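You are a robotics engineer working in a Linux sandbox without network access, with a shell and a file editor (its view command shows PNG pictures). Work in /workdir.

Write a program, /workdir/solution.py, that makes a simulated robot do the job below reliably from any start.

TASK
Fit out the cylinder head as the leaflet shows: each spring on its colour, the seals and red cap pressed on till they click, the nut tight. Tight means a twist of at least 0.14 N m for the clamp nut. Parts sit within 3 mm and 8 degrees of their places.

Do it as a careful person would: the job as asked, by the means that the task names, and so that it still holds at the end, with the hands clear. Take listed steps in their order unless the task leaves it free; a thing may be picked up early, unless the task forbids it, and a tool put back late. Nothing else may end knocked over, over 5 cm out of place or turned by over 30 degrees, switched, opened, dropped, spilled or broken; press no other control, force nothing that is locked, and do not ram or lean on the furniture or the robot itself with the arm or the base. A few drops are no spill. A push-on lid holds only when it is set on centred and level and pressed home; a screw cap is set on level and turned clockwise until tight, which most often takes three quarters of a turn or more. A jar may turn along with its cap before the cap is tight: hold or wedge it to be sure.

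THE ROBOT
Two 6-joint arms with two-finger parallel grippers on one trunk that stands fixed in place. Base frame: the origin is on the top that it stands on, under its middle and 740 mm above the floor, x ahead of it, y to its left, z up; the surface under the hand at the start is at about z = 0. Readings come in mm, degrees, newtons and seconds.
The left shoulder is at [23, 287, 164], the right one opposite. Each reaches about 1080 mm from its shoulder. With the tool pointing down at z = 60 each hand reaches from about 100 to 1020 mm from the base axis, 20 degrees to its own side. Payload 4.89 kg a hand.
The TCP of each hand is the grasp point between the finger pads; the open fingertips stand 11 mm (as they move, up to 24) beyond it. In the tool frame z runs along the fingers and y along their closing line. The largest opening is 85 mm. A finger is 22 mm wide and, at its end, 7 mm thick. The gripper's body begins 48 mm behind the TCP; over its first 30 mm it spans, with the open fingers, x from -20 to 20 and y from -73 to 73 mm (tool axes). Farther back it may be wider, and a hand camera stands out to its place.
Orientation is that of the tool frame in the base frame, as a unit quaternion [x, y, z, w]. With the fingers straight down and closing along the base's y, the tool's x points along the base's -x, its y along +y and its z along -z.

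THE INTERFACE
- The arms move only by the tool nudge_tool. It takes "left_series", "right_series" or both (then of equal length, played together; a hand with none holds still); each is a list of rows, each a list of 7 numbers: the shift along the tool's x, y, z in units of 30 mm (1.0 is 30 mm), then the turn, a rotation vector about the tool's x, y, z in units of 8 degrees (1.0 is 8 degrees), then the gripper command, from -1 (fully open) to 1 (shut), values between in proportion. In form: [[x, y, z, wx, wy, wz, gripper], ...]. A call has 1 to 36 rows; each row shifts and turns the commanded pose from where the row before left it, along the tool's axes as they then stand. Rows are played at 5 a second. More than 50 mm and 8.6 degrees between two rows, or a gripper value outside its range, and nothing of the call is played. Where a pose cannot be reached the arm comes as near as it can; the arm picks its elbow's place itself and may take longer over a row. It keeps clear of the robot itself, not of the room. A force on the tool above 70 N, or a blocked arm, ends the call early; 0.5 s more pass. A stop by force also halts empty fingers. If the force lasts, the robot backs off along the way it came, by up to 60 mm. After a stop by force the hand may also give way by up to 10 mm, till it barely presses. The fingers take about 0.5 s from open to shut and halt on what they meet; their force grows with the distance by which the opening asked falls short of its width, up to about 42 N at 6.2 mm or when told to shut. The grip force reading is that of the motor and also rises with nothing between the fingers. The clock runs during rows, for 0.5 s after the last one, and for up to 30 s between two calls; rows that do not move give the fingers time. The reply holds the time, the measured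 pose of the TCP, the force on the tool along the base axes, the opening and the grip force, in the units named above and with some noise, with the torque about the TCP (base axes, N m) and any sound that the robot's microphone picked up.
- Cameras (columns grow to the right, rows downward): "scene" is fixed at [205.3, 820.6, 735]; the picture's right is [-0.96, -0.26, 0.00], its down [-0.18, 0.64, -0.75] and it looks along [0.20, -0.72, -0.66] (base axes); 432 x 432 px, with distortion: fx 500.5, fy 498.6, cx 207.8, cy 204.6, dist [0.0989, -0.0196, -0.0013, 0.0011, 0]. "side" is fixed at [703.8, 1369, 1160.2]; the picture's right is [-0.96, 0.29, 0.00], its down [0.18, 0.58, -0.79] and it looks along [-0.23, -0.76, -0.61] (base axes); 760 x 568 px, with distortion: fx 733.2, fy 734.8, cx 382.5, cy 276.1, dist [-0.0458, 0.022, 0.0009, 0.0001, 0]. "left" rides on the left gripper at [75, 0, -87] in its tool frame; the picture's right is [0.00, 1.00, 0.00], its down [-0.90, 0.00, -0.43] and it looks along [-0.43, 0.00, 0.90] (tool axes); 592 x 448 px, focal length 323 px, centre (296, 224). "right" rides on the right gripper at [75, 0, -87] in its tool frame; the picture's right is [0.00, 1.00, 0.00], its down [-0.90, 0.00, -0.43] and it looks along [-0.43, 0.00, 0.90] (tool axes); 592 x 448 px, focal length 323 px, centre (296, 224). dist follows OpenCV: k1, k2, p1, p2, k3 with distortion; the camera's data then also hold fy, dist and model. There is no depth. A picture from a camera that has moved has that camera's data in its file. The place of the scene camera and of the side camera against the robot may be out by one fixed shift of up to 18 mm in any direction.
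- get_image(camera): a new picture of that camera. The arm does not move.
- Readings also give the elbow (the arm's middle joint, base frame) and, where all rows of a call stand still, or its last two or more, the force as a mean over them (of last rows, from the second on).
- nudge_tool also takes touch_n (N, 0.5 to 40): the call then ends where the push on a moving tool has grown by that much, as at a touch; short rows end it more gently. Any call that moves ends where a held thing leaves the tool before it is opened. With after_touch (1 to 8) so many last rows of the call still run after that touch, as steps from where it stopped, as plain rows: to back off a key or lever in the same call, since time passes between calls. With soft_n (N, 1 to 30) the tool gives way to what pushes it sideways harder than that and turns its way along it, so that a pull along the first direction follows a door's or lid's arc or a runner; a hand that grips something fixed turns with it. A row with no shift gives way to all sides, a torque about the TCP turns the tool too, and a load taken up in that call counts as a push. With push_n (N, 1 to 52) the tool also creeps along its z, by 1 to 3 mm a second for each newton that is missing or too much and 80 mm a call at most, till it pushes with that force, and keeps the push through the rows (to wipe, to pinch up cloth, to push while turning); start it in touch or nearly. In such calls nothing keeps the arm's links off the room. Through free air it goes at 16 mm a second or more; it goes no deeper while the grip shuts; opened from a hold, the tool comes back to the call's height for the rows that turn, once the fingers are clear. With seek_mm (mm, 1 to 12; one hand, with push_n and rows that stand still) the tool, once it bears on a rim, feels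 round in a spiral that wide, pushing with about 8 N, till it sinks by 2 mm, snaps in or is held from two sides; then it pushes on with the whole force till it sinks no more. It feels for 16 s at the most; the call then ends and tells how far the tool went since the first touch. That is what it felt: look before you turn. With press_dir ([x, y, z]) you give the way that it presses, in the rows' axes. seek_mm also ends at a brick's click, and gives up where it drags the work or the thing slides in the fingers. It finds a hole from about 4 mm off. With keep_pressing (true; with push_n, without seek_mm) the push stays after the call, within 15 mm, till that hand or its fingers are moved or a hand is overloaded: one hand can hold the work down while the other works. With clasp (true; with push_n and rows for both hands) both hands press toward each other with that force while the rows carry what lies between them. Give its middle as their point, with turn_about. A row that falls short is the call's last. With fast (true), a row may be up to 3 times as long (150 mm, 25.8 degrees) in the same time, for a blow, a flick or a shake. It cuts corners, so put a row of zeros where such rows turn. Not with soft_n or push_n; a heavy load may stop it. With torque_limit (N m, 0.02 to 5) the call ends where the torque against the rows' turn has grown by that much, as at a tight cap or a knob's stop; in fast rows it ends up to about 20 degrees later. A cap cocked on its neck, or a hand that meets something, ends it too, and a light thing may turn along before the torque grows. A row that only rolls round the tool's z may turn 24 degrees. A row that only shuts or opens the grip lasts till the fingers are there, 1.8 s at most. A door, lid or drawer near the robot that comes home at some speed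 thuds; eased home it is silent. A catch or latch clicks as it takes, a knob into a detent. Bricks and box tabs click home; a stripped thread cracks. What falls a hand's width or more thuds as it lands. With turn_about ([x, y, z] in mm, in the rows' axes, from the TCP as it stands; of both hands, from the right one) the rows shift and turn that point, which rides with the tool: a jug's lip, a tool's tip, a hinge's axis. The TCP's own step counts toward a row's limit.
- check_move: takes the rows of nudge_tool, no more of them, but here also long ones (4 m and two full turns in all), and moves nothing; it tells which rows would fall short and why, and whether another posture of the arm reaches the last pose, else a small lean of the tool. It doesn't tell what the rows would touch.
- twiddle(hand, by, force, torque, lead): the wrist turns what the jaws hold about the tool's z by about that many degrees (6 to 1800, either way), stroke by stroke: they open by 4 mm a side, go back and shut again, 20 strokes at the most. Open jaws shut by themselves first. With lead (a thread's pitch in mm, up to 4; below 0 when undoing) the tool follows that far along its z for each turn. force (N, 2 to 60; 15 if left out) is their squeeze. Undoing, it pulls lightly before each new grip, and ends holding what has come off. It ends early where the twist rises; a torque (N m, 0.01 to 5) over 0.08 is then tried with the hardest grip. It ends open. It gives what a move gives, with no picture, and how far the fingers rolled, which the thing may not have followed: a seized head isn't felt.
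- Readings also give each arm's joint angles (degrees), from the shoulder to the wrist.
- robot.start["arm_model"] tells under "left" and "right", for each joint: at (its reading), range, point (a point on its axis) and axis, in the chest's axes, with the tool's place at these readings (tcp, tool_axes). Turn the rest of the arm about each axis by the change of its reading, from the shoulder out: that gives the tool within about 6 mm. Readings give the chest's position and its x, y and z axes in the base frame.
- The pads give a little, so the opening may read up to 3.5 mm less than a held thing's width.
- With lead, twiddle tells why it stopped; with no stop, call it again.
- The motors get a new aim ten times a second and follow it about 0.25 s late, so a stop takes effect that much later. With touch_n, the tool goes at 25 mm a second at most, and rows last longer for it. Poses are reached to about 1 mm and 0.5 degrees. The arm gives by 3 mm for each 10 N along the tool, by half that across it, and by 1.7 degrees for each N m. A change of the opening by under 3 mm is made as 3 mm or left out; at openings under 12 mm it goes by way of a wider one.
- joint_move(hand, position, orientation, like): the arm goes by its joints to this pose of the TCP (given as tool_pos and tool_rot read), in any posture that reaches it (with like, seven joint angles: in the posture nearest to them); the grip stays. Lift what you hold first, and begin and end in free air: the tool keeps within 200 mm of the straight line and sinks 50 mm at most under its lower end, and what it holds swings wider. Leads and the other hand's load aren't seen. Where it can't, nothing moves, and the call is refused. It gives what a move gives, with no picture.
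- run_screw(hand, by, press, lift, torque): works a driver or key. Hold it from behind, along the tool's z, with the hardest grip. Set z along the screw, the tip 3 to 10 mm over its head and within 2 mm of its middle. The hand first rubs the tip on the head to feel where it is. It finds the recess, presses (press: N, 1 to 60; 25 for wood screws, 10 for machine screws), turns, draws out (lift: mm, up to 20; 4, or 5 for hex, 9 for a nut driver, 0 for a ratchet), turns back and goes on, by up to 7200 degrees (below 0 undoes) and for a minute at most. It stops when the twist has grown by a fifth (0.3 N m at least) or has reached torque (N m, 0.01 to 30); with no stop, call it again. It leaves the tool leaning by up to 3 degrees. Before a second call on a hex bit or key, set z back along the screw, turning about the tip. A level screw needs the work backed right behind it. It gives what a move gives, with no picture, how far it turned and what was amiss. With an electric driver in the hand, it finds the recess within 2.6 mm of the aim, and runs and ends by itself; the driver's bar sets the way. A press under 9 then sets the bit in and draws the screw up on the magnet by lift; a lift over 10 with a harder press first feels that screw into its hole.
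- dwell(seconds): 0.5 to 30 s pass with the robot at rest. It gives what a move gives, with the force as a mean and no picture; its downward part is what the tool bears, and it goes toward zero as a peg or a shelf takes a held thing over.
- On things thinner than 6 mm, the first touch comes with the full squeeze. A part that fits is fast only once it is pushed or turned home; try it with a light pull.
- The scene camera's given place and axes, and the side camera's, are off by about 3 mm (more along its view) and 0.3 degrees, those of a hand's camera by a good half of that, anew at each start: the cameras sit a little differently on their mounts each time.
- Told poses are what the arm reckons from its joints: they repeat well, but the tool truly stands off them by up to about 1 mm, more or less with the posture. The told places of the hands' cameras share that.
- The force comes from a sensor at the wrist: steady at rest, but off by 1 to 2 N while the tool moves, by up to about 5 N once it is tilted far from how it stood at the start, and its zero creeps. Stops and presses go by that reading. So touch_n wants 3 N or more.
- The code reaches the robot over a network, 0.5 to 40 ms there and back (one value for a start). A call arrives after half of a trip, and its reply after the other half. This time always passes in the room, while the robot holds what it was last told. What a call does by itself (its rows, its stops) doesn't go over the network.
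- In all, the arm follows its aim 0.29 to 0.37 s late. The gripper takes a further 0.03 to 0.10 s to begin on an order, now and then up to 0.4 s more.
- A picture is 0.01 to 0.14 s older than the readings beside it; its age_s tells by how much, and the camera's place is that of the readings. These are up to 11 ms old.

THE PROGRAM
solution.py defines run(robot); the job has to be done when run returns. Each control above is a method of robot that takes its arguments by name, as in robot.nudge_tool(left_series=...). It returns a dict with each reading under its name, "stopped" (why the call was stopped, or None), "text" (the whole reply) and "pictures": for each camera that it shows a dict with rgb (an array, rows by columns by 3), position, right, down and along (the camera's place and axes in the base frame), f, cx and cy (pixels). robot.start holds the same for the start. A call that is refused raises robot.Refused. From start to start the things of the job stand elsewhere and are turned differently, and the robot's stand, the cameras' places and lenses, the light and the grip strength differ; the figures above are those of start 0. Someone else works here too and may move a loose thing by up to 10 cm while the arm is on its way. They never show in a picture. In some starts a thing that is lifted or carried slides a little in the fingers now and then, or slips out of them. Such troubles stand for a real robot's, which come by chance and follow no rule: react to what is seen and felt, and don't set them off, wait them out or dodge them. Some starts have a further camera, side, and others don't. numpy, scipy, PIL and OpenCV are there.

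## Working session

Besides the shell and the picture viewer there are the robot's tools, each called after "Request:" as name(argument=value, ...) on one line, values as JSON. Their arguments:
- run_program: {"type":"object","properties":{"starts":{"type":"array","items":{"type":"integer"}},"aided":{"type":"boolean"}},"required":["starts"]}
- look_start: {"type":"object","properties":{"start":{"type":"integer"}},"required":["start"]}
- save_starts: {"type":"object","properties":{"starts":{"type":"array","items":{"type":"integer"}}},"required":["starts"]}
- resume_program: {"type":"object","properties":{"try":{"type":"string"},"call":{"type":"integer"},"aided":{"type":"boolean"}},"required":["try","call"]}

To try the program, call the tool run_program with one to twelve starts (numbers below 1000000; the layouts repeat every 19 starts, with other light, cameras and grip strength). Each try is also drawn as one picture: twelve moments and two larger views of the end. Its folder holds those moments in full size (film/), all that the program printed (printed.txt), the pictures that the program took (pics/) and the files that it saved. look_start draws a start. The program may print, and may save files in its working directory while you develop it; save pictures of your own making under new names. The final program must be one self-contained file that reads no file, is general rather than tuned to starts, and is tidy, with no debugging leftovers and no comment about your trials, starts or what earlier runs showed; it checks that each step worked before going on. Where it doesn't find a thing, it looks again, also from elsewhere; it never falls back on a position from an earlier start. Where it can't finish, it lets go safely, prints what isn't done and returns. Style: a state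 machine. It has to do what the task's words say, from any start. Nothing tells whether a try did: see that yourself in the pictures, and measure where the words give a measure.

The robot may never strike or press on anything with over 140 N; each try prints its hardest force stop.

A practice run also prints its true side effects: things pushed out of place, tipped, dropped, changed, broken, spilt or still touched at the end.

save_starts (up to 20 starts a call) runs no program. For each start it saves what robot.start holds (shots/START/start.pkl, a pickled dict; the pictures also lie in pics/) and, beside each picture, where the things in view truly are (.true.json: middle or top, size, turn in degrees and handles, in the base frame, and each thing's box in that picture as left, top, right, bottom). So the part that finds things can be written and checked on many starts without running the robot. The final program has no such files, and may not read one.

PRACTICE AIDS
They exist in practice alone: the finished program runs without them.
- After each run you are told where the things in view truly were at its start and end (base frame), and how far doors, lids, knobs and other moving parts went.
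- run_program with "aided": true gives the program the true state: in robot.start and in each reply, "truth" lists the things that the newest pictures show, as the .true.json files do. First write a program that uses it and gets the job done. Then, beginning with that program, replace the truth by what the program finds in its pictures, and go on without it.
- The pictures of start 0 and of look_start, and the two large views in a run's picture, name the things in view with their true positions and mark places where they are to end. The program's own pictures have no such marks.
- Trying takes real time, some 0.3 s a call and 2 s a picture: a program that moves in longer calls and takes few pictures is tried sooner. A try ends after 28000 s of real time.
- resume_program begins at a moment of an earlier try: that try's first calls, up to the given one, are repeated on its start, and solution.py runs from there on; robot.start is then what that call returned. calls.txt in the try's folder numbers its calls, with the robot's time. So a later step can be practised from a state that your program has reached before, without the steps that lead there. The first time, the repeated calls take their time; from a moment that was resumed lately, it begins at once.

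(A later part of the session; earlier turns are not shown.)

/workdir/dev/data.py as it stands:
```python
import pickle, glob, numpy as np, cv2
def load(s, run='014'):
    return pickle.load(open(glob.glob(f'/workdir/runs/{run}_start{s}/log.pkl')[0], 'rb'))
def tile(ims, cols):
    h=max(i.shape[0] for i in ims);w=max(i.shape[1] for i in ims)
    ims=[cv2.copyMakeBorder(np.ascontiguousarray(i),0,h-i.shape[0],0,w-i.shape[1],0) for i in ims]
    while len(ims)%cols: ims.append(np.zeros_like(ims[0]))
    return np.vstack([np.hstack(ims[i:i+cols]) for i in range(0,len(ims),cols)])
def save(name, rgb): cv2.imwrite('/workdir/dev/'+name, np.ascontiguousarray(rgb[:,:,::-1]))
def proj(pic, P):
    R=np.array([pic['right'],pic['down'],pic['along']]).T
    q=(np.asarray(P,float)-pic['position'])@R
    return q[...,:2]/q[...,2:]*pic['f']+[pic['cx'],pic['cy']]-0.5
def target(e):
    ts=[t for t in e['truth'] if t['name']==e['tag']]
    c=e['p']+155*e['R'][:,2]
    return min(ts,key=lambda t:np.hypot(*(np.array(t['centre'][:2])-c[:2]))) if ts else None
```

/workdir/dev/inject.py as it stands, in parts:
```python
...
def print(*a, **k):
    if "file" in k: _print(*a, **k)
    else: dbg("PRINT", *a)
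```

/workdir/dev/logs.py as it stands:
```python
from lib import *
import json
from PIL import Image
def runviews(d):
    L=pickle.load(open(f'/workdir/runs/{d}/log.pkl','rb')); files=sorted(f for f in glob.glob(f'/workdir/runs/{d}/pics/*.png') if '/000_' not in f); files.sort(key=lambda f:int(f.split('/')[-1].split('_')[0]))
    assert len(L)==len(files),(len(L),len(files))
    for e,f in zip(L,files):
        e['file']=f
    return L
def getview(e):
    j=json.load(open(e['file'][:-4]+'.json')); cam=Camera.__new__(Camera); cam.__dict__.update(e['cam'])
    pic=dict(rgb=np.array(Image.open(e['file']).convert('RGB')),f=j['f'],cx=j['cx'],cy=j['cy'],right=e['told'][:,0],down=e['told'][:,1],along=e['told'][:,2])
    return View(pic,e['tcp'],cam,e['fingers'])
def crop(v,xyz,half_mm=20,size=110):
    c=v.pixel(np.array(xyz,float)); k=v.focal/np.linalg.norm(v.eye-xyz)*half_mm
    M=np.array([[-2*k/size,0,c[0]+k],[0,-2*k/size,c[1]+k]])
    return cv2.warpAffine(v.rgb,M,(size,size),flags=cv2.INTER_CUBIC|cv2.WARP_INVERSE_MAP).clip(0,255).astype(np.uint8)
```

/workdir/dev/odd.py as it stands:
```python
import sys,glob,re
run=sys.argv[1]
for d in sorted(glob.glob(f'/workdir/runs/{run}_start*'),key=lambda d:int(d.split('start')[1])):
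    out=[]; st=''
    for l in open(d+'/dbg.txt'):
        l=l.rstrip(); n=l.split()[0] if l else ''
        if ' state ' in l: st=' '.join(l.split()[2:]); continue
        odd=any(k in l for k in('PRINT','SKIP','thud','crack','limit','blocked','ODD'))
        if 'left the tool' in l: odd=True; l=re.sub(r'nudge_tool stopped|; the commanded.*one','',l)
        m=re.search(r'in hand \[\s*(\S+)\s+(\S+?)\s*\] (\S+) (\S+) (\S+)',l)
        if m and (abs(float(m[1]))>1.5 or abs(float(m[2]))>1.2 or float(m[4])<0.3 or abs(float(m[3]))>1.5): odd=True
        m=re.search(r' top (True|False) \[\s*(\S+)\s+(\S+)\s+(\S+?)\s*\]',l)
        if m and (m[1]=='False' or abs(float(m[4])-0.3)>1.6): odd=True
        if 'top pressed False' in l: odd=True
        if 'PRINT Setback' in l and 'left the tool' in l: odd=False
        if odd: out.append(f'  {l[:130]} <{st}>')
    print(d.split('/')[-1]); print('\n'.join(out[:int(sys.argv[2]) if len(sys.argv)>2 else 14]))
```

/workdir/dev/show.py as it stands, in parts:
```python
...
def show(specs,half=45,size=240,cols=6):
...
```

Request:
run_program(starts=[38,39,40,41,42,43,44,45,46,47])

```text
start 38: the program ran to its end; ended at 1140 s after 777 calls; force stops 0; side effects: none; picture: runs/041_start38/film.png
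truly, at the start (base frame, mm): inlet spring middle [229.0, -37.0, 22.0], turned -68.0 degrees; valve retainer middle [476.0, 170.0, 6.0], turned -164.0 degrees; inlet spring middle [445.0, 452.0, 22.0], turned -93.0 degrees; valve retainer middle [199.0, 128.0, 6.0], turned 91.0 degrees; exhaust spring middle [244.0, 260.0, 22.0], turned 145.0 degrees; valve retainer middle [223.0, 75.0, 6.0], turned 156.0 degrees; exhaust spring middle [277.0, 405.0, 22.0], turned -110.0 degrees; valve retainer middle [366.0, 279.0, 6.0], turned 25.0 degrees; pencil injector middle [450.0, -190.0, 76.0], turned -90.0 degrees; injector clamp middle [305.0, -195.0, 5.0], turned -149.0 degrees; stem seal middle [488.0, -275.0, 8.0], turned -37.0 degrees; stem seal middle [157.0, -75.0, 8.0], turned 38.0 degrees; stem seal middle [226.0, -400.0, 8.0], turned 121.0 degrees; stem seal middle [404.0, -392.0, 8.0], turned -156.0 degrees; clamp nut middle [543.0, -127.0, 7.0], turned 173.0 degrees; injector cap middle [467.0, -120.0, 9.0], turned 103.0 degrees
truly, at the end (base frame, mm): inlet spring middle [402.0, 34.0, 82.0], turned -102.0 degrees; valve retainer middle [338.0, -36.0, 104.0], turned 177.0 degrees; inlet spring middle [338.0, 35.0, 82.0], turned -123.0 degrees; valve retainer middle [338.0, 35.0, 104.0], turned 135.0 degrees; exhaust spring middle [338.0, -36.0, 82.0], turned 151.0 degrees; valve retainer middle [402.0, -35.0, 104.0], turned -168.0 degrees; exhaust spring middle [402.0, -35.0, 82.0], turned -147.0 degrees; valve retainer middle [402.0, 34.0, 104.0], turned 25.0 degrees; pencil injector middle [370.0, -1.0, 82.0], turned -106.0 degrees; injector clamp middle [339.0, -1.0, 115.0], turned -90.0 degrees; stem seal middle [338.0, -36.0, 77.0], turned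 -21.0 degrees; stem seal middle [402.0, 35.0, 77.0], turned -14.0 degrees; stem seal middle [338.0, 34.0, 77.0], turned 165.0 degrees; stem seal middle [402.0, -35.0, 77.0], turned -141.0 degrees; clamp nut middle [308.0, -1.0, 127.0], turned 134.0 degrees; injector cap middle [370.0, -1.0, 151.0], turned -23.0 degrees

start 39: the program ran to its end; ended at 1276 s after 861 calls; force stops 0; side effects: none; picture: runs/041_start39/film.png
truly, at the start (base frame, mm): inlet spring middle [68.0, -87.0, 22.0], turned -49.0 degrees; valve retainer middle [186.0, -26.0, 6.0], turned 9.0 degrees; inlet spring middle [285.0, 328.0, 22.0], turned -132.0 degrees; valve retainer middle [316.0, 460.0, 6.0], turned -84.0 degrees; exhaust spring middle [243.0, 107.0, 22.0], turned -65.0 degrees; valve retainer middle [451.0, 320.0, 6.0], turned -35.0 degrees; exhaust spring middle [101.0, 177.0, 22.0], turned -11.0 degrees; valve retainer middle [292.0, 176.0, 6.0], turned -38.0 degrees; pencil injector middle [400.0, -240.0, 76.0], turned -90.0 degrees; injector clamp middle [528.0, -160.0, 5.0], turned -82.0 degrees; stem seal middle [463.0, -411.0, 8.0], turned 151.0 degrees; stem seal middle [409.0, -473.0, 8.0], turned 40.0 degrees; stem seal middle [290.0, -167.0, 8.0], turned -177.0 degrees; stem seal middle [293.0, -278.0, 8.0], turned 146.0 degrees; clamp nut middle [245.0, -434.0, 7.0], turned 45.0 degrees; injector cap middle [248.0, -391.0, 9.0], turned -176.0 degrees
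truly, at the end (base frame, mm): inlet spring middle [352.0, -15.0, 82.0], turned -123.0 degrees; valve retainer middle [353.0, -15.0, 104.0], turned 16.0 degrees; inlet spring middle [288.0, -15.0, 82.0], turned -145.0 degrees; valve retainer middle [351.0, -85.0, 104.0], turned -131.0 degrees; exhaust spring middle [352.0, -85.0, 82.0], turned -31.0 degrees; valve retainer middle [288.0, -85.0, 104.0], turned -37.0 degrees; exhaust spring middle [288.0, -85.0, 82.0], turned 39.0 degrees; valve retainer middle [288.0, -15.0, 104.0], turned -16.0 degrees; pencil injector middle [320.0, -51.0, 82.0], turned -92.0 degrees; injector clamp middle [289.0, -51.0, 115.0], turned -91.0 degrees; stem seal middle [352.0, -85.0, 77.0], turned 164.0 degrees; stem seal middle [288.0, -15.0, 77.0], turned 69.0 degrees; stem seal middle [352.0, -15.0, 77.0], turned 89.0 degrees; stem seal middle [288.0, -85.0, 77.0], turned 140.0 degrees; clamp nut middle [258.0, -50.0, 127.0], turned 72.0 degrees; injector cap middle [320.0, -50.0, 151.0], turned -160.0 degrees

start 40: the program ran to its end; ended at 1233 s after 823 calls; force stops 0; side effects: none; picture: runs/041_start40/film.png
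truly, at the start (base frame, mm): inlet spring middle [253.0, 203.0, 22.0], turned 101.0 degrees; valve retainer middle [345.0, 182.0, 6.0], turned -170.0 degrees; inlet spring middle [160.0, 8.0, 22.0], turned -176.0 degrees; valve retainer middle [281.0, 397.0, 6.0], turned -115.0 degrees; exhaust spring middle [324.0, 116.0, 22.0], turned 10.0 degrees; valve retainer middle [144.0, 76.0, 6.0], turned 137.0 degrees; exhaust spring middle [345.0, 274.0, 22.0], turned -31.0 degrees; valve retainer middle [139.0, 220.0, 6.0], turned -77.0 degrees; pencil injector middle [400.0, -240.0, 76.0], turned -90.0 degrees; injector clamp middle [440.0, -453.0, 5.0], turned -178.0 degrees; stem seal middle [253.0, -234.0, 8.0], turned 104.0 degrees; stem seal middle [290.0, -175.0, 8.0], turned -140.0 degrees; stem seal middle [567.0, -192.0, 8.0], turned 142.0 degrees; stem seal middle [275.0, -326.0, 8.0], turned -106.0 degrees; clamp nut middle [347.0, -288.0, 7.0], turned -88.0 degrees; injector cap middle [110.0, -168.0, 9.0], turned -158.0 degrees
truly, at the end (base frame, mm): inlet spring middle [288.0, -16.0, 82.0], turned 118.0 degrees; valve retainer middle [352.0, -86.0, 104.0], turned -158.0 degrees; inlet spring middle [352.0, -16.0, 82.0], turned -115.0 degrees; valve retainer middle [288.0, -16.0, 104.0], turned -134.0 degrees; exhaust spring middle [352.0, -86.0, 82.0], turned 45.0 degrees; valve retainer middle [352.0, -16.0, 104.0], turned -164.0 degrees; exhaust spring middle [288.0, -85.0, 82.0], turned -27.0 degrees; valve retainer middle [288.0, -85.0, 104.0], turned -31.0 degrees; pencil injector middle [320.0, -50.0, 82.0], turned -97.0 degrees; injector clamp middle [290.0, -51.0, 115.0], turned -90.0 degrees; stem seal middle [288.0, -15.0, 77.0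], turned 87.0 degrees; stem seal middle [352.0, -15.0, 77.0], turned 125.0 degrees; stem seal middle [288.0, -85.0, 77.0], turned 128.0 degrees; stem seal middle [352.0, -85.0, 77.0], turned -98.0 degrees; clamp nut middle [258.0, -50.0, 127.0], turned -109.0 degrees; injector cap middle [320.0, -50.0, 151.0], turned 151.0 degrees

start 41: the program ran to its end; ended at 1228 s after 831 calls; force stops 0; side effects: none; picture: runs/041_start41/film.png
truly, at the start (base frame, mm): inlet spring middle [422.0, 134.0, 22.0], turned 144.0 degrees; valve retainer middle [558.0, -94.0, 6.0], turned 141.0 degrees; inlet spring middle [178.0, 1.0, 22.0], turned 134.0 degrees; valve retainer middle [416.0, 389.0, 6.0], turned -69.0 degrees; exhaust spring middle [532.0, 284.0, 22.0], turned 168.0 degrees; valve retainer middle [236.0, 362.0, 6.0], turned -87.0 degrees; exhaust spring middle [192.0, 194.0, 22.0], turned -177.0 degrees; valve retainer middle [490.0, 187.0, 6.0], turned 22.0 degrees; pencil injector middle [450.0, -190.0, 76.0], turned -90.0 degrees; injector clamp middle [234.0, -372.0, 5.0], turned 51.0 degrees; stem seal middle [237.0, -110.0, 8.0], turned -96.0 degrees; stem seal middle [279.0, -142.0, 8.0], turned 97.0 degrees; stem seal middle [548.0, 29.0, 8.0], turned -2.0 degrees; stem seal middle [482.0, -58.0, 8.0], turned -163.0 degrees; clamp nut middle [402.0, -270.0, 7.0], turned -4.0 degrees; injector cap middle [501.0, -102.0, 9.0], turned -1.0 degrees
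truly, at the end (base frame, mm): inlet spring middle [402.0, 35.0, 82.0], turned -136.0 degrees; valve retainer middle [402.0, 35.0, 104.0], turned 118.0 degrees; inlet spring middle [338.0, 35.0, 82.0], turned -166.0 degrees; valve retainer middle [338.0, -36.0, 104.0], turned -93.0 degrees; exhaust spring middle [338.0, -36.0, 82.0], turned 170.0 degrees; valve retainer middle [338.0, 35.0, 104.0], turned -76.0 degrees; exhaust spring middle [402.0, -35.0, 82.0], turned -144.0 degrees; valve retainer middle [402.0, -35.0, 104.0], turned 44.0 degrees; pencil injector middle [370.0, 0.0, 82.0], turned -98.0 degrees; injector clamp middle [340.0, -1.0, 115.0], turned -90.0 degrees; stem seal middle [402.0, -35.0, 77.0], turned -130.0 degrees; stem seal middle [338.0, -35.0, 77.0], turned 69.0 degrees; stem seal middle [338.0, 35.0, 77.0], turned 24.0 degrees; stem seal middle [402.0, 35.0, 77.0], turned 26.0 degrees; clamp nut middle [308.0, 0.0, 127.0], turned -44.0 degrees; injector cap middle [370.0, 0.0, 151.0], turned -9.0 degrees

start 42: the program ran to its end; ended at 1207 s after 922 calls; force stops 0; side effects: none; picture: runs/041_start42/film.png
truly, at the start (base frame, mm): inlet spring middle [281.0, 176.0, 22.0], turned 134.0 degrees; valve retainer middle [505.0, -51.0, 6.0], turned 48.0 degrees; inlet spring middle [497.0, 169.0, 22.0], turned 140.0 degrees; valve retainer middle [467.0, 30.0, 6.0], turned 169.0 degrees; exhaust spring middle [358.0, 287.0, 22.0], turned -71.0 degrees; valve retainer middle [394.0, 128.0, 6.0], turned -152.0 degrees; exhaust spring middle [529.0, 345.0, 22.0], turned 77.0 degrees; valve retainer middle [285.0, 241.0, 6.0], turned 52.0 degrees; pencil injector middle [450.0, -290.0, 76.0], turned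 -90.0 degrees; injector clamp middle [162.0, -57.0, 5.0], turned -73.0 degrees; stem seal middle [403.0, -232.0, 8.0], turned -105.0 degrees; stem seal middle [328.0, -398.0, 8.0], turned -135.0 degrees; stem seal middle [190.0, -261.0, 8.0], turned 96.0 degrees; stem seal middle [563.0, -311.0, 8.0], turned 20.0 degrees; clamp nut middle [507.0, -262.0, 7.0], turned 165.0 degrees; injector cap middle [137.0, -186.0, 9.0], turned 56.0 degrees
truly, at the end (base frame, mm): inlet spring middle [402.0, -65.0, 82.0], turned 150.0 degrees; valve retainer middle [338.0, -135.0, 104.0], turned -133.0 degrees; inlet spring middle [338.0, -65.0, 82.0], turned 155.0 degrees; valve retainer middle [402.0, -135.0, 104.0], turned -104.0 degrees; exhaust spring middle [402.0, -136.0, 82.0], turned -74.0 degrees; valve retainer middle [338.0, -65.0, 104.0], turned -132.0 degrees; exhaust spring middle [338.0, -135.0, 82.0], turned 67.0 degrees; valve retainer middle [402.0, -66.0, 104.0], turned 60.0 degrees; pencil injector middle [370.0, -100.0, 82.0], turned -95.0 degrees; injector clamp middle [340.0, -100.0, 115.0], turned -91.0 degrees; stem seal middle [402.0, -65.0, 77.0], turned -180.0 degrees; stem seal middle [402.0, -135.0, 77.0], turned -112.0 degrees; stem seal middle [338.0, -135.0, 77.0], turned 110.0 degrees; stem seal middle [338.0, -65.0, 77.0], turned -7.0 degrees; clamp nut middle [308.0, -100.0, 127.0], turned 133.0 degrees; injector cap middle [370.0, -100.0, 151.0], turned 29.0 degrees

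start 43: the program ran to its end; ended at 1387 s after 960 calls; force stops 1, the hardest at 70 N; side effects: none; picture: runs/041_start43/film.png
truly, at the start (base frame, mm): inlet spring middle [308.0, 405.0, 22.0], turned -31.0 degrees; valve retainer middle [182.0, 343.0, 6.0], turned -66.0 degrees; inlet spring middle [330.0, 106.0, 22.0], turned 74.0 degrees; valve retainer middle [451.0, -47.0, 6.0], turned 115.0 degrees; exhaust spring middle [289.0, 267.0, 22.0], turned 91.0 degrees; valve retainer middle [464.0, 41.0, 6.0], turned 66.0 degrees; exhaust spring middle [456.0, 191.0, 22.0], turned 64.0 degrees; valve retainer middle [435.0, 363.0, 6.0], turned -123.0 degrees; pencil injector middle [400.0, -240.0, 76.0], turned -90.0 degrees; injector clamp middle [173.0, 36.0, 5.0], turned 173.0 degrees; stem seal middle [219.0, 76.0, 8.0], turned 119.0 degrees; stem seal middle [171.0, -219.0, 8.0], turned -149.0 degrees; stem seal middle [110.0, -287.0, 8.0], turned -69.0 degrees; stem seal middle [191.0, -375.0, 8.0], turned 116.0 degrees; clamp nut middle [294.0, -318.0, 7.0], turned -100.0 degrees; injector cap middle [253.0, -292.0, 9.0], turned 18.0 degrees
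truly, at the end (base frame, mm): inlet spring middle [288.0, -16.0, 82.0], turned -64.0 degrees; valve retainer middle [287.0, -86.0, 104.0], turned -51.0 degrees; inlet spring middle [352.0, -15.0, 82.0], turned 129.0 degrees; valve retainer middle [352.0, -85.0, 104.0], turned -71.0 degrees; exhaust spring middle [352.0, -85.0, 82.0], turned 41.0 degrees; valve retainer middle [288.0, -16.0, 104.0], turned 80.0 degrees; exhaust spring middle [288.0, -86.0, 82.0], turned 110.0 degrees; valve retainer middle [351.0, -15.0, 104.0], turned -140.0 degrees; pencil injector middle [320.0, -50.0, 82.0], turned -91.0 degrees; injector clamp middle [290.0, -51.0, 115.0], turned -90.0 degrees; stem seal middle [352.0, -85.0, 77.0], turned 134.0 degrees; clamp nut middle [258.0, -50.0, 127.0], turned -107.0 degrees; injector cap middle [320.0, -50.0, 151.0], turned 35.0 degrees; parts carton middle [660.0, 630.0, 35.0], turned -93.0 degrees; parts carton middle [670.0, -710.0, 35.0], turned -85.0 degrees
Setback: stopped in row 3 (right hand): the force on the tool passed its limit at 70 N (the readings are from after the stop)
Setback: stopped in row 5 (left hand): the held thing left the tool
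Setback: stopped in row 7 (left hand): the held thing left the tool

start 44: the program ran to its end; ended at 1178 s after 808 calls; force stops 0; side effects: none; picture: runs/041_start44/film.png
truly, at the start (base frame, mm): inlet spring middle [522.0, 37.0, 22.0], turned 14.0 degrees; valve retainer middle [311.0, 228.0, 6.0], turned 178.0 degrees; inlet spring middle [352.0, 63.0, 22.0], turned -118.0 degrees; valve retainer middle [484.0, 126.0, 6.0], turned -116.0 degrees; exhaust spring middle [486.0, 226.0, 22.0], turned -68.0 degrees; valve retainer middle [403.0, 154.0, 6.0], turned 27.0 degrees; exhaust spring middle [417.0, 39.0, 22.0], turned -78.0 degrees; valve retainer middle [244.0, 177.0, 6.0], turned 141.0 degrees; pencil injector middle [450.0, -290.0, 76.0], turned -90.0 degrees; injector clamp middle [272.0, -311.0, 5.0], turned 68.0 degrees; stem seal middle [256.0, -427.0, 8.0], turned 134.0 degrees; stem seal middle [311.0, -244.0, 8.0], turned -147.0 degrees; stem seal middle [517.0, -18.0, 8.0], turned -42.0 degrees; stem seal middle [376.0, -347.0, 8.0], turned -47.0 degrees; clamp nut middle [476.0, -231.0, 7.0], turned 104.0 degrees; injector cap middle [408.0, -265.0, 9.0], turned 34.0 degrees
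truly, at the end (base frame, mm): inlet spring middle [402.0, -65.0, 82.0], turned 39.0 degrees; valve retainer middle [402.0, -135.0, 104.0], turned -174.0 degrees; inlet spring middle [338.0, -65.0, 82.0], turned -87.0 degrees; valve retainer middle [402.0, -65.0, 104.0], turned -104.0 degrees; exhaust spring middle [338.0, -135.0, 82.0], turned -60.0 degrees; valve retainer middle [338.0, -65.0, 104.0], turned 44.0 degrees; exhaust spring middle [402.0, -135.0, 82.0], turned 3.0 degrees; valve retainer middle [337.0, -135.0, 104.0], turned 162.0 degrees; pencil injector middle [370.0, -100.0, 82.0], turned -92.0 degrees; injector clamp middle [340.0, -100.0, 115.0], turned -91.0 degrees; stem seal middle [402.0, -135.0, 77.0], turned 156.0 degrees; stem seal middle [338.0, -65.0, 77.0], turned 144.0 degrees; stem seal middle [338.0, -135.0, 77.0], turned -96.0 degrees; stem seal middle [402.0, -65.0, 77.0], turned -34.0 degrees; clamp nut middle [308.0, -100.0, 127.0], turned 12.0 degrees; injector cap middle [370.0, -101.0, 152.0], turned 55.0 degrees

start 45: the program ran to its end; ended at 1229 s after 845 calls; force stops 0; side effects: none; picture: runs/041_start45/film.png
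truly, at the start (base frame, mm): inlet spring middle [244.0, 302.0, 22.0], turned 40.0 degrees; valve retainer middle [264.0, -144.0, 6.0], turned -27.0 degrees; inlet spring middle [346.0, 371.0, 22.0], turned 118.0 degrees; valve retainer middle [347.0, 437.0, 6.0], turned -48.0 degrees; exhaust spring middle [373.0, 145.0, 22.0], turned -111.0 degrees; valve retainer middle [371.0, 288.0, 6.0], turned 100.0 degrees; exhaust spring middle [301.0, 197.0, 22.0], turned -146.0 degrees; valve retainer middle [499.0, 230.0, 6.0], turned -141.0 degrees; pencil injector middle [450.0, -190.0, 76.0], turned -90.0 degrees; injector clamp middle [573.0, -130.0, 5.0], turned -165.0 degrees; stem seal middle [277.0, -245.0, 8.0], turned 76.0 degrees; stem seal middle [155.0, -370.0, 8.0], turned -57.0 degrees; stem seal middle [487.0, -369.0, 8.0], turned -113.0 degrees; stem seal middle [357.0, -199.0, 8.0], turned -55.0 degrees; clamp nut middle [337.0, -270.0, 7.0], turned -3.0 degrees; injector cap middle [400.0, -132.0, 9.0], turned 36.0 degrees
truly, at the end (base frame, mm): inlet spring middle [338.0, 35.0, 82.0], turned 32.0 degrees; valve retainer middle [402.0, 35.0, 104.0], turned -62.0 degrees; inlet spring middle [401.0, 35.0, 82.0], turned 93.0 degrees; valve retainer middle [338.0, 34.0, 104.0], turned -75.0 degrees; exhaust spring middle [402.0, -35.0, 82.0], turned -47.0 degrees; valve retainer middle [402.0, -35.0, 104.0], turned 100.0 degrees; exhaust spring middle [337.0, -35.0, 82.0], turned -126.0 degrees; valve retainer middle [337.0, -35.0, 104.0], turned -128.0 degrees; pencil injector middle [370.0, 0.0, 82.0], turned -99.0 degrees; injector clamp middle [340.0, 0.0, 115.0], turned -91.0 degrees; stem seal middle [338.0, 35.0, 77.0], turned 66.0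 degrees; stem seal middle [337.0, -35.0, 77.0], turned -25.0 degrees; stem seal middle [401.0, -35.0, 77.0], turned -106.0 degrees; stem seal middle [402.0, 35.0, 77.0], turned -70.0 degrees; clamp nut middle [308.0, 0.0, 127.0], turned -48.0 degrees; injector cap middle [370.0, 0.0, 151.0], turned -57.0 degrees

start 46: the program ran to its end; ended at 1139 s after 791 calls; force stops 0; side effects: none; picture: runs/041_start46/film.png
truly, at the start (base frame, mm): inlet spring middle [305.0, 416.0, 22.0], turned 169.0 degrees; valve retainer middle [185.0, -121.0, 6.0], turned 41.0 degrees; inlet spring middle [167.0, 222.0, 22.0], turned 70.0 degrees; valve retainer middle [462.0, 370.0, 6.0], turned 142.0 degrees; exhaust spring middle [403.0, 191.0, 22.0], turned -169.0 degrees; valve retainer middle [320.0, 177.0, 6.0], turned -165.0 degrees; exhaust spring middle [279.0, 270.0, 22.0], turned 175.0 degrees; valve retainer middle [387.0, 247.0, 6.0], turned 163.0 degrees; pencil injector middle [450.0, -140.0, 76.0], turned -90.0 degrees; injector clamp middle [546.0, -152.0, 5.0], turned -102.0 degrees; stem seal middle [442.0, -208.0, 8.0], turned -176.0 degrees; stem seal middle [315.0, -113.0, 8.0], turned 120.0 degrees; stem seal middle [358.0, -302.0, 8.0], turned 103.0 degrees; stem seal middle [227.0, -304.0, 8.0], turned -13.0 degrees; clamp nut middle [261.0, -173.0, 7.0], turned 90.0 degrees; injector cap middle [448.0, -375.0, 9.0], turned -175.0 degrees
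truly, at the end (base frame, mm): inlet spring middle [401.0, 85.0, 82.0], turned 138.0 degrees; valve retainer middle [402.0, 15.0, 104.0], turned -7.0 degrees; inlet spring middle [338.0, 85.0, 82.0], turned 114.0 degrees; valve retainer middle [338.0, 14.0, 104.0], turned 130.0 degrees; exhaust spring middle [338.0, 14.0, 82.0], turned -97.0 degrees; valve retainer middle [338.0, 85.0, 104.0], turned -78.0 degrees; exhaust spring middle [402.0, 14.0, 82.0], turned -174.0 degrees; valve retainer middle [401.0, 85.0, 104.0], turned 165.0 degrees; pencil injector middle [370.0, 49.0, 82.0], turned -107.0 degrees; injector clamp middle [339.0, 49.0, 115.0], turned -91.0 degrees; stem seal middle [338.0, 85.0, 77.0], turned -138.0 degrees; stem seal middle [402.0, 85.0, 77.0], turned 69.0 degrees; stem seal middle [402.0, 15.0, 77.0], turned 100.0 degrees; stem seal middle [338.0, 15.0, 77.0], turned -6.0 degrees; clamp nut middle [308.0, 50.0, 127.0], turned 73.0 degrees; injector cap middle [370.0, 49.0, 151.0], turned -168.0 degrees

start 47: the program ran to its end; ended at 1295 s after 1035 calls; force stops 0; side effects: none; picture: runs/041_start47/film.png
truly, at the start (base frame, mm): inlet spring middle [488.0, -231.0, 22.0], turned -22.0 degrees; valve retainer middle [533.0, 254.0, 6.0], turned 125.0 degrees; inlet spring middle [280.0, 65.0, 22.0], turned -7.0 degrees; valve retainer middle [514.0, -161.0, 6.0], turned -105.0 degrees; exhaust spring middle [238.0, 192.0, 22.0], turned 21.0 degrees; valve retainer middle [328.0, 135.0, 6.0], turned 30.0 degrees; exhaust spring middle [210.0, 308.0, 22.0], turned -115.0 degrees; valve retainer middle [467.0, 169.0, 6.0], turned 114.0 degrees; pencil injector middle [450.0, -290.0, 76.0], turned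 -90.0 degrees; injector clamp middle [519.0, -2.0, 5.0], turned -22.0 degrees; stem seal middle [297.0, -439.0, 8.0], turned 36.0 degrees; stem seal middle [509.0, -308.0, 8.0], turned -86.0 degrees; stem seal middle [194.0, -175.0, 8.0], turned -180.0 degrees; stem seal middle [545.0, -330.0, 8.0], turned -80.0 degrees; clamp nut middle [480.0, -390.0, 7.0], turned -141.0 degrees; injector cap middle [223.0, -83.0, 9.0], turned 51.0 degrees
truly, at the end (base frame, mm): inlet spring middle [402.0, -65.0, 82.0], turned 45.0 degrees; valve retainer middle [337.0, -135.0, 104.0], turned 125.0 degrees; inlet spring middle [337.0, -65.0, 82.0], turned 31.0 degrees; valve retainer middle [402.0, -65.0, 104.0], turned -125.0 degrees; exhaust spring middle [402.0, -135.0, 82.0], turned 42.0 degrees; valve retainer middle [338.0, -65.0, 104.0], turned 61.0 degrees; exhaust spring middle [338.0, -135.0, 82.0], turned -105.0 degrees; valve retainer middle [402.0, -134.0, 104.0], turned 131.0 degrees; pencil injector middle [370.0, -100.0, 82.0], turned -83.0 degrees; injector clamp middle [340.0, -101.0, 115.0], turned -91.0 degrees; stem seal middle [338.0, -65.0, 77.0], turned 69.0 degrees; stem seal middle [337.0, -135.0, 77.0], turned -161.0 degrees; stem seal middle [402.0, -65.0, 77.0], turned 146.0 degrees; stem seal middle [401.0, -135.0, 77.0], turned -97.0 degrees; clamp nut middle [308.0, -100.0, 127.0], turned -167.0 degrees; injector cap middle [370.0, -100.0, 151.0], turned 29.0 degrees
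Setback: stopped in row 21 (right hand): the held thing left the tool
```

```bash
cd /workdir && python dev/brief.py 041 300; grep -h twists runs/041_start*/dbg.txt; python dev/odd.py 041; grep -n -B22 -A25 "passed its limit" runs/041_start43/dbg.txt | cut -c1-220 | head -90
```

```text
041_start38 DONE put_d
041_start39 DONE put_d
041_start40 DONE put_d
041_start41 DONE put_d
041_start42 DONE put_d
041_start43 DONE put_d <244 put_down: stopped in row 3 (right hand): the force on the tool passed > searc 
  429 SLIP pick searc 
  491 SLIP carry searc put_d
041_start44 DONE put_d
041_start45 DONE put_d
041_start46 DONE put_d
041_start47 DONE put_d 
  319 SLIP put_down searc r94/0.92 r94/0.89 put_d r94/0.86 put_d
736 twists 0.03 [0.   0.21 0.26 0.33 0.29 0.36] 17.6 48.1 -19.45
768 twists 0.03 [0.   0.11 0.16 0.21 0.24 0.28 0.33 0.33 0.31 0.31] 18.0 41.8 -25.54
764 twists 0.02 [0.   0.12 0.21 0.26 0.3  0.32 0.32 0.3  0.28 0.26] 18.5 39.1 -28.96
775 twists 0.01 [0.   0.15 0.23 0.24 0.27 0.24 0.26 0.26 0.26 0.24] 18.5 36.4 -25.54
725 twists 0.04 [0.   0.18 0.2  0.24 0.3  0.32 0.34 0.33 0.3  0.28] 18.3 41.6 -26.01
874 twists 0.01 [0.   0.15 0.23 0.26 0.29 0.3  0.36] 17.6 47.5 -19.92
754 twists -0.01 [0.   0.1  0.3  0.32 0.34 0.33 0.33 0.25 0.28 0.29] 18.5 38.6 -29.43
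782 twists -0.02 [0.   0.23 0.27 0.29 0.3  0.34 0.36] 17.7 43.8 -23.07
734 twists -0.02 [0.   0.11 0.21 0.25 0.29 0.32 0.34 0.29 0.3  0.28] 18.4 38.3 -26.71
973 twists 0.0 [0.   0.21 0.23 0.29 0.33 0.37] 17.2 48.8 -18.76
041_start38

041_start39

041_start40

041_start41

041_start42

041_start43
  244    stopped: nudge_tool stopped in row 3 (right hand): the force on the tool passed its limit at 70 N (the readings are from af <put_down seal>
  244 PRINT Setback: stopped in row 3 (right hand): the force on the tool passed its limit at 70 N (the readings are from after the  <put_down seal>
  429    stopped:  in row 5 (left hand): the held thing left the tool [288.5, 266.9, 88.1] [429.6, -519.4, 340.2] <pick yellow spring>
  491    stopped:  in row 7 (left hand): the held thing left the tool [414.2, 68.5, 151.1] [429.6, -519.3, 340.3] <carry yellow spring>
  491    heard: thud <carry yellow spring>
041_start44

041_start45

041_start46

041_start47
  319    stopped:  in row 21 (right hand): the held thing left the tool [430.0, 519.6, 341.0] [612.9, -393.7, 75.8] <put_down seal>
54-179 plan seal [ 358.73 -399.69 -215.46] 0 Grasp(at=array([ 358.73, -399.69,   26.73,  -20.46,    0.  ]), width=17, opening=np.float64(31.0), swing=None)
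55-179 state pick seal
56-194 gripped [ 0.57 -0.01  0.67] 16.8 46.9 [-0.4  0.   0.1]
57-195 state carry seal
58-198 head [320.27 -50.31  -0.01] 0.66
59-198 state insert seal
60-206 felt [-0.36 -0.09  0.2 ] [-0.2  0.5  0.9]
61-208 state fasten seal
62-208 state press_seal seal
63-216 neck [ 0.63 -0.1   0.37] 14.3 [-0.6  0.4 -0.3]
64-217    pushed 20 [-3.6 -0.7 17.7] [289.2 -15.2 105.7] 14.3
65-219    heard: snap
66-219    pushed 30 [-5.8 -5.5 28.9] [288.8 -14.9 104.5] 14.3
67-222 state choose seal
68-222 state inspect seal
69-223 plan seal [ 171.29 -218.77 -140.02] 0 Grasp(at=array([ 175.2 , -216.94,   26.25,   24.98,  -15.  ]), width=17, opening=np.float64(31.0), swing=0)
70-226 recognised 0 [ 171.04 -219.08 -140.02] 0.87
71-227 plan seal [ 170.79 -219.15 -140.02] 0 Grasp(at=array([ 174.7 , -217.33,   26.25,   24.98,  -15.  ]), width=17, opening=np.float64(31.0), swing=0)
72-227 state pick seal
73-238 gripped [-0.3  -0.07  0.55] 16.8 47.0 [ 0.1 -0.3  0.1]
74-239 state put_down seal
75-241 set down at [ 393.57 -368.36   26.86   25.03  -15.  ]
76:244    stopped: nudge_tool stopped in row 3 (right hand): the force on the tool passed its limit at 70 N (the readings are from after the stop); the commanded pose is now the measured one [430.1, 519.9, 339.5] [394.7,
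77:244 PRINT Setback: stopped in row 3 (right hand): the force on the tool passed its limit at 70 N (the readings are from after the stop)
78-244 state recover seal
79-246 state choose seal
80-246 state search seal
81-249 state choose seal
82-251 state inspect seal
83-252 plan seal [219.58  75.79 104.79] 0 Grasp(at=array([219.58,  75.79,  26.73, 344.79,   0.  ]), width=17, opening=np.float64(31.0), swing=None)
84-255 recognised 0 [219.54  75.17 104.79] 0.89
85-256 plan seal [219.12  75.25 104.79] 0 Grasp(at=array([219.12,  75.25,  26.73, 344.79,   0.  ]), width=17, opening=np.float64(31.0), swing=None)
86-256 state pick seal
87-266 gripped [-0.12 -0.05 -0.23] 16.8 47.3 [ 0.4 -0.6 -0.7]
88-267 state carry seal
89-270 head [320.03 -51.13   0.08] 0.88
90-270 state insert seal
91-278 felt [-0.17  0.23 24.9 ] [-0.9 -0.8 -0.4]
92-279    stopped: nudge_tool stopped in row 4 (left hand): it sank and bears again, or is held from two sides; the commanded pose is now the measured one [351.6, -86.0, 97.1] [430.1, -520.0, 339.9]
93-279    pushed 10 [ 0.  -0.2  0.3] [351.6 -86.   97.1] 16.8
94-279 sought [-0.36  0.14  0.3 ] [ 0.  -0.2  0.3]
95-281 state fasten seal
96-281 state press_seal seal
97-284 neck [ 0.23 -0.02 -0.13] 14.3 [-0.3 -0.7 -1. ]
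98-285    heard: snap
99-285    pushed 20 [-3.3  4.  18.1] [352.2 -85.8 104.1] 14.3
100-288 state choose seal
101-291 state inspect seal
102-292 plan seal [ 389.03 -371.2   175.76] 0 Grasp(at=array([ 389.03, -371.2 ,   26.73,  340.76,    0.  ]), width=17, opening=np.float64(31.0), swing=None)
```

```bash
cd /workdir && sed -n 76p runs/041_start43/dbg.txt; sed -n 236,252p runs/041_start43/calls.txt | cut -c1-600; grep -h "put down\|set down at" runs/041_start*/dbg.txt | head -60
```

```text
244    stopped: nudge_tool stopped in row 3 (right hand): the force on the tool passed its limit at 70 N (the readings are from after the stop); the commanded pose is now the measured one [430.1, 519.9, 339.5] [394.7, -368.1, 39.5]
236 331.0 s nudge_tool
237 332.1 s nudge_tool
238 333.6 s nudge_tool
239 335.6 s nudge_tool
240 338.4 s check_move
241 338.5 s check_move
242 338.5 s check_move
243 343.2 s nudge_tool
244 344.8 s nudge_tool
245 346.7 s nudge_tool
246 348.8 s nudge_tool
247 348.9 s check_move
248 350.5 s nudge_tool
249 350.5 s get_image
250 351.7 s nudge_tool
251 353.6 s nudge_tool
252 353.8 s check_move
122 set down at [ 364.38 -490.56   26.82  -13.07  -25.  ]
126 put down [ 0.62  0.06 -0.22 -0.06  0.14]
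352 set down at [363.76 442.74  45.02  37.17 -15.  ]
356 put down [ 0.64  0.26 -0.12 -0.11 -0.05]
673 set down at [ 362.43 -501.03   25.5   -75.64  -45.  ]
677 put down [ 0.07 -0.27  0.    0.03  0.21]
803 set down at [ 364.6  -371.49   28.23  -16.67  -15.  ]
807 put down [ 0.1  -0.11 -0.43  0.07  0.24]
157 set down at [ 514.34 -340.39   26.26   -8.91  -15.  ]
162 put down [-0.44  0.29  0.04  0.    0.01]
456 set down at [364.23 412.12  25.84  32.59 -15.  ]
460 put down [-0.23  0.28 -0.34  0.    0.21]
559 set down at [184.76 137.48  26.43 -30.19 -15.  ]
563 put down [ 0.44  0.22 -0.13 -0.07 -0.05]
458 set down at [334.66 258.95  25.73 -10.19 -15.  ]
462 put down [-0.16  0.15 -0.13  0.13  0.24]
643 set down at [ 365.49 -404.01   26.42  -39.39  -35.  ]
647 put down [ 0.21  0.01 -0.32  0.01 -0.26]
183 set down at [ 363.75 -368.72   26.6    11.02  -15.  ]
187 put down [ 0.25  0.02 -0.2   0.    0.09]
871 set down at [ 184.31 -126.5    27.41   36.42  -15.  ]
875 put down [-0.01 -0.1  -0.21 -0.08 -0.04]
78 set down at [ 364.52 -398.84   27.     13.29  -25.  ]
82 put down [ 0.18 -0.26 -0.1  -0.13  0.24]
167 set down at [ 361.8  -395.91   26.84   54.58  -25.  ]
171 put down [ 0.6   0.31 -0.14 -0.1  -0.15]
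241 set down at [ 393.57 -368.36   26.86   25.03  -15.  ]
667 set down at [304.74 227.63  26.15 -29.   -25.  ]
671 put down [ 0.56 -0.03 -0.05 -0.08 -0.07]
909 set down at [ 364.85 -369.67   28.4    -1.28  -15.  ]
913 put down [ 0.45 -0.13 -0.4   0.    0.29]
165 set down at [ 364.34 -431.81   26.52  -23.06  -15.  ]
169 put down [-0.24  0.51 -0.22  0.04  0.03]
627 set down at [ 363.84 -371.24   26.32  -21.84  -15.  ]
631 put down [-0.24 -0.16 -0.12  0.1  -0.2 ]
216 set down at [ 365.61 -396.47   26.41   29.62  -35.  ]
220 put down [ 0.79  0.07 -0.11  0.03 -0.05]
330 set down at [454.43 380.92  45.4    8.11 -15.  ]
334 put down [ 0.57 -0.12  0.    0.02 -0.22]
191 set down at [ 335.11 -280.59   26.52   -5.28  -15.  ]
195 put down [ 0.09 -0.31  0.08  0.   -0.06]
296 set down at [183.97 137.72  44.72 -29.25 -15.  ]
300 put down [ 1.03 -0.42 -0.02 -0.1   0.11]
243 set down at [ 362.97 -463.9    26.34  -43.73  -15.  ]
247 put down [-0.27 -0.5  -0.14  0.01 -0.01]
317 set down at [ 625.84 -399.52   26.32 -370.61   15.  ]
391 set down at [ 356.73 -366.92   27.18  -46.56   15.  ]
395 put down [ 0.17  0.22  0.42 -0.15  0.14]
413 set down at [ 411.64 -481.43   26.6   -44.61   25.  ]
417 put down [ 1.06 -0.17 -0.1  -0.51  0.22]
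615 set down at [333.93 257.96  44.88 -24.36 -15.  ]
619 put down [-0.03 -0.16 -0.28 -0.13  0.01]
```

```bash
cd /workdir && ls runs/041_start43/pics | sed -n 1,60p | tr '\n' ' '; sed -n 1,54p runs/041_start43/dbg.txt | cut -c1-200 | grep -v state; cat dev/show.py
```

```text
000_left.json 000_left.png 000_right.json 000_right.png 000_scene.json 000_scene.png 000_side.json 000_side.png 010_right.json 010_right.png 012_right.json 012_right.png 014_right.json 014_right.png 017_right.json 017_right.png 022_left.json 022_left.png 024_left.json 024_left.png 028_left.json 028_left.png 030_left.json 030_left.png 033_left.json 033_left.png 035_left.json 035_left.png 039_left.json 039_left.png 041_left.json 041_left.png 045_left.json 045_left.png 048_left.json 048_left.png 054_right.json 054_right.png 057_right.json 057_right.png 061_right.json 061_right.png 063_right.json 063_right.png 067_right.json 067_right.png 070_right.json 070_right.png 077_right.json 077_right.png 108_right.json 108_right.png 127_right.json 127_right.png 156_right.json 156_right.png 161_right.json 161_right.png 167_right.json 167_right.png 39 calibrated left [320.43 -51.37   0.04] 0.84 [   0.67  -30.46 -109.51   -0.09   -0.08   -0.04]
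56 calibrated right [320.35 -50.21  -0.01] 0.87 [  -0.18  -30.58 -106.49   -0.      0.08   -0.07]
56 parts 16
58 plan seal [ 191.22 -374.86  148.15] 0 Grasp(at=array([ 195.62, -373.83,   26.61,  373.15,  -25.  ]), width=17, opening=np.float64(31.0), swing=0)
62 recognised 0 [ 191.55 -374.86  148.15] 0.86
64 plan seal [ 191.98 -374.86  148.15] 0 Grasp(at=array([ 196.38, -373.83,   26.61,  373.15,  -25.  ]), width=17, opening=np.float64(31.0), swing=0)
75 gripped [0.12 0.13 0.39] 16.8 46.9 [ 0.5 -0.9  0.1]
78 set down at [ 364.52 -398.84   27.     13.29  -25.  ]
82 put down [ 0.18 -0.26 -0.1  -0.13  0.24]
86 plan seal [ 360.25 -400.23 -211.98] 0 Grasp(at=array([ 360.25, -400.23,   26.73,  -16.98,    0.  ]), width=17, opening=np.float64(31.0), swing=None)
89 recognised 0 [ 359.34 -399.99 -211.98] 0.87
90 plan seal [ 359.15 -399.65 -211.98] 0 Grasp(at=array([ 359.15, -399.65,   26.73,  -16.98,    0.  ]), width=17, opening=np.float64(31.0), swing=None)
101 gripped [ 0.85  0.05 -0.53] 17.1 46.6 [-0.1  0.6  0.4]
105 head [320.23 -50.33  -0.06] 0.82
113 felt [-0.02 -0.24 25.1 ] [-0.3  1.1  0.7]
114    stopped: nudge_tool stopped in row 4 (right hand): it sank and bears again, or is held from two sides; the commanded pose is now the measured one [430.1, 519.9, 339.5] [352.4, -15.2, 96.6]
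114    pushed 10 [-0.3  0.   1.8] [352.4 -15.2  96.6] 17.1
114 sought [-0.46  0.    0.09] [-0.3  0.   1.8]
121 neck [-0.06 -0.04  0.27] 14.8 [-0.4  0.3  0.3]
122    heard: snap
122    pushed 20 [-4.1 -2.9 17.9] [352.  -15.2 104.8] 14.8
128 plan seal [ 109.84 -287.17  144.61] 0 Grasp(at=array([ 111.42, -282.93,   26.61,  429.61,  -25.  ]), width=17, opening=np.float64(31.0), swing=0)
131 recognised 0 [ 109.67 -287.01  144.61] 0.87
133 plan seal [ 109.54 -287.22  144.61] 0 Grasp(at=array([ 112.16, -283.53,   26.61,  414.61,  -25.  ]), width=17, opening=np.float64(31.0), swing=0)
136 recognised 0 [ 110.09 -286.83  144.61] 0.87
139 plan seal [ 109.87 -287.1   144.61] 0 Grasp(at=array([ 111.44, -282.86,   26.61,  429.61,  -25.  ]), width=17, opening=np.float64(31.0), swing=0)
142 recognised 0 [ 109.83 -286.55  144.61] 0.87
144 plan seal [ 109.93 -286.22  144.61] 0 Grasp(at=array([ 112.55, -282.54,   26.61,  414.61,  -25.  ]), width=17, opening=np.float64(31.0), swing=0)
147 recognised 0 [ 110.05 -286.87  144.61] 0.88
149 plan seal [ 110.35 -286.44  144.61] 0 Grasp(at=array([ 112.97, -282.76,   26.61,  414.61,  -25.  ]), width=17, opening=np.float64(31.0), swing=0)
164 gripped [-0.87  0.46  0.19] 17.1 46.4 [ 0.3 -0.5  0.3]
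167 set down at [ 361.8  -395.91   26.84   54.58  -25.  ]
171 put down [ 0.6   0.31 -0.14 -0.1  -0.15]
175 plan seal [ 360.56 -399.73 -215.46] 0 Grasp(at=array([ 360.56, -399.73,   26.73,  -20.46,    0.  ]), width=17, opening=np.float64(31.0), swing=None)
178 recognised 0 [ 359.07 -399.78 -215.46] 0.87
179 plan seal [ 358.73 -399.69 -215.46] 0 Grasp(at=array([ 358.73, -399.69,   26.73,  -20.46,    0.  ]), width=17, opening=np.float64(31.0), swing=None)
import sys
from logs import *
from data import tile,save
def show(specs,half=45,size=240,cols=6):
    ims=[]
    for d,ns,xyz in specs:
        L=runviews(d)
        for n in ns:
            e=min(L,key=lambda e:abs(e['n']-n)); v=getview(e)
            im=crop(v,np.array(xyz,float),half,size) if xyz is not None else v.rgb.astype(np.uint8)
            im=np.ascontiguousarray(im); cv2.putText(im,f"{d[-7:]} {e['n']}",(3,12),0,0.4,(255,255,255),1); ims.append(im)
    save('v.png',tile(ims,cols))
```

View /workdir/runs/041_start43/film.png

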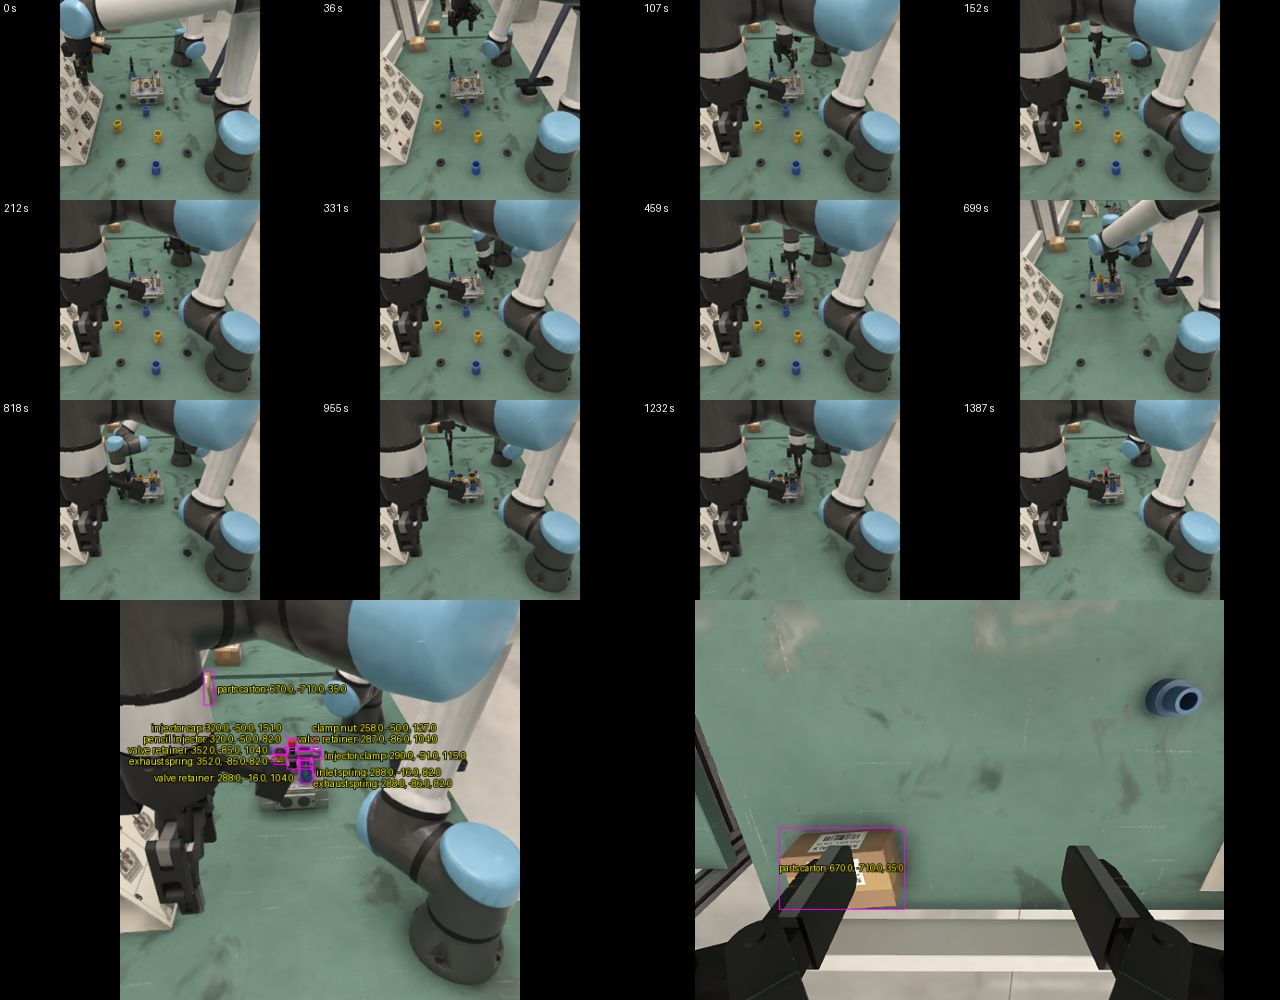

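```bash
cd /workdir/dev && python - <<'E'
from show import *
L=runviews('/workdir/runs/041_start43')
print([e['n'] for e in L if 200<e['n']<300])
show([('/workdir/runs/041_start43',[249,292],None)],cols=2)
E
sed -n 100,135p ../runs/041_start43/dbg.txt | cut -c1-180 | grep -v state
```

```text
292 plan seal [ 389.03 -371.2   175.76] 0 Grasp(at=array([ 389.03, -371.2 ,   26.73,  340.76,    0.  ]), width=17, opening=np.float64(31.0), swing=None)
295 recognised 0 [ 388.76 -371.13  175.76] 0.88
296 plan seal [ 388.89 -370.52  175.76] 0 Grasp(at=array([ 388.89, -370.52,   26.73,  340.76,    0.  ]), width=17, opening=np.float64(31.0), swing=None)
303 gripped [ 0.11 -0.18 -0.03] 17.1 46.5 [0.3 0.9 0. ]
307 head [320.25 -50.15  -0.06] 0.67
315 felt [ 0.57  0.16 24.9 ] [-1.   0.1  1.4]
316    stopped: nudge_tool stopped in row 4 (right hand): it sank and bears again, or is held from two sides; the commanded pose is now the measured one [430.3, 520.2, 339.6] [288.
316    pushed 10 [-0.3 -0.2  1.6] [288.1 -85.3  97.1] 17.1
316 sought [-0.38 -0.18  0.1 ] [-0.3 -0.2  1.6]
326 neck [-0.41 -0.28  0.27] 14.8 [-0.3  1.7  0.6]
327    pushed 20 [-4.5  0.5 18.9] [288.  -85.3 105.6] 14.8
329    pushed 30 [-6.6 -1.5 29.4] [288.  -85.4 105.5] 14.8
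331    heard: snap
331    pushed 40 [-7.7 -2.8 33.7] [288.1 -85.1 103.7] 14.8
337 plan blue spring [330.12 105.98 113.43] 0 Grasp(at=array([330.12, 105.98,  45.53, 323.43,   0.  ]), width=31, opening=np.float64(45.0), swing=None)
340 recognised 0 [330.27 105.4  113.43] 0.88
341 plan blue spring [330.81 105.01 113.43] 0 Grasp(at=array([330.81, 105.01,  45.53, 308.43,   0.  ]), width=31, opening=np.float64(45.0), swing=None)
351 gripped [ 0.19  0.19 -0.13] 31.1 46.3 [ 0.3 -0.5 -0.6]
355 head [320.32 -50.99   0.06] 0.94
363 felt [0.45 0.23 0.1 ] [ 0.1 -0.2 -0.3]
374 top True [ 0.22 -0.35  0.54] 20.7Traceback (most recent call last):
  File "<stdin>", line 2, in <module>
  File "/workdir/dev/logs.py", line 5, in runviews
    L=pickle.load(open(f'/workdir/runs/{d}/log.pkl','rb')); files=sorted(f for f in glob.glob(f'/workdir/runs/{d}/pics/*.png') if '/000_' not in f); files.sort(key=lambda f:int(f.split('/')[-1].split('_')[0]))
                  ~~~~^^^^^^^^^^^^^^^^^^^^^^^^^^^^^^^^^^^
FileNotFoundError: [Errno 2] No such file or directory: '/workdir/runs//workdir/runs/041_start43/log.pkl'
```

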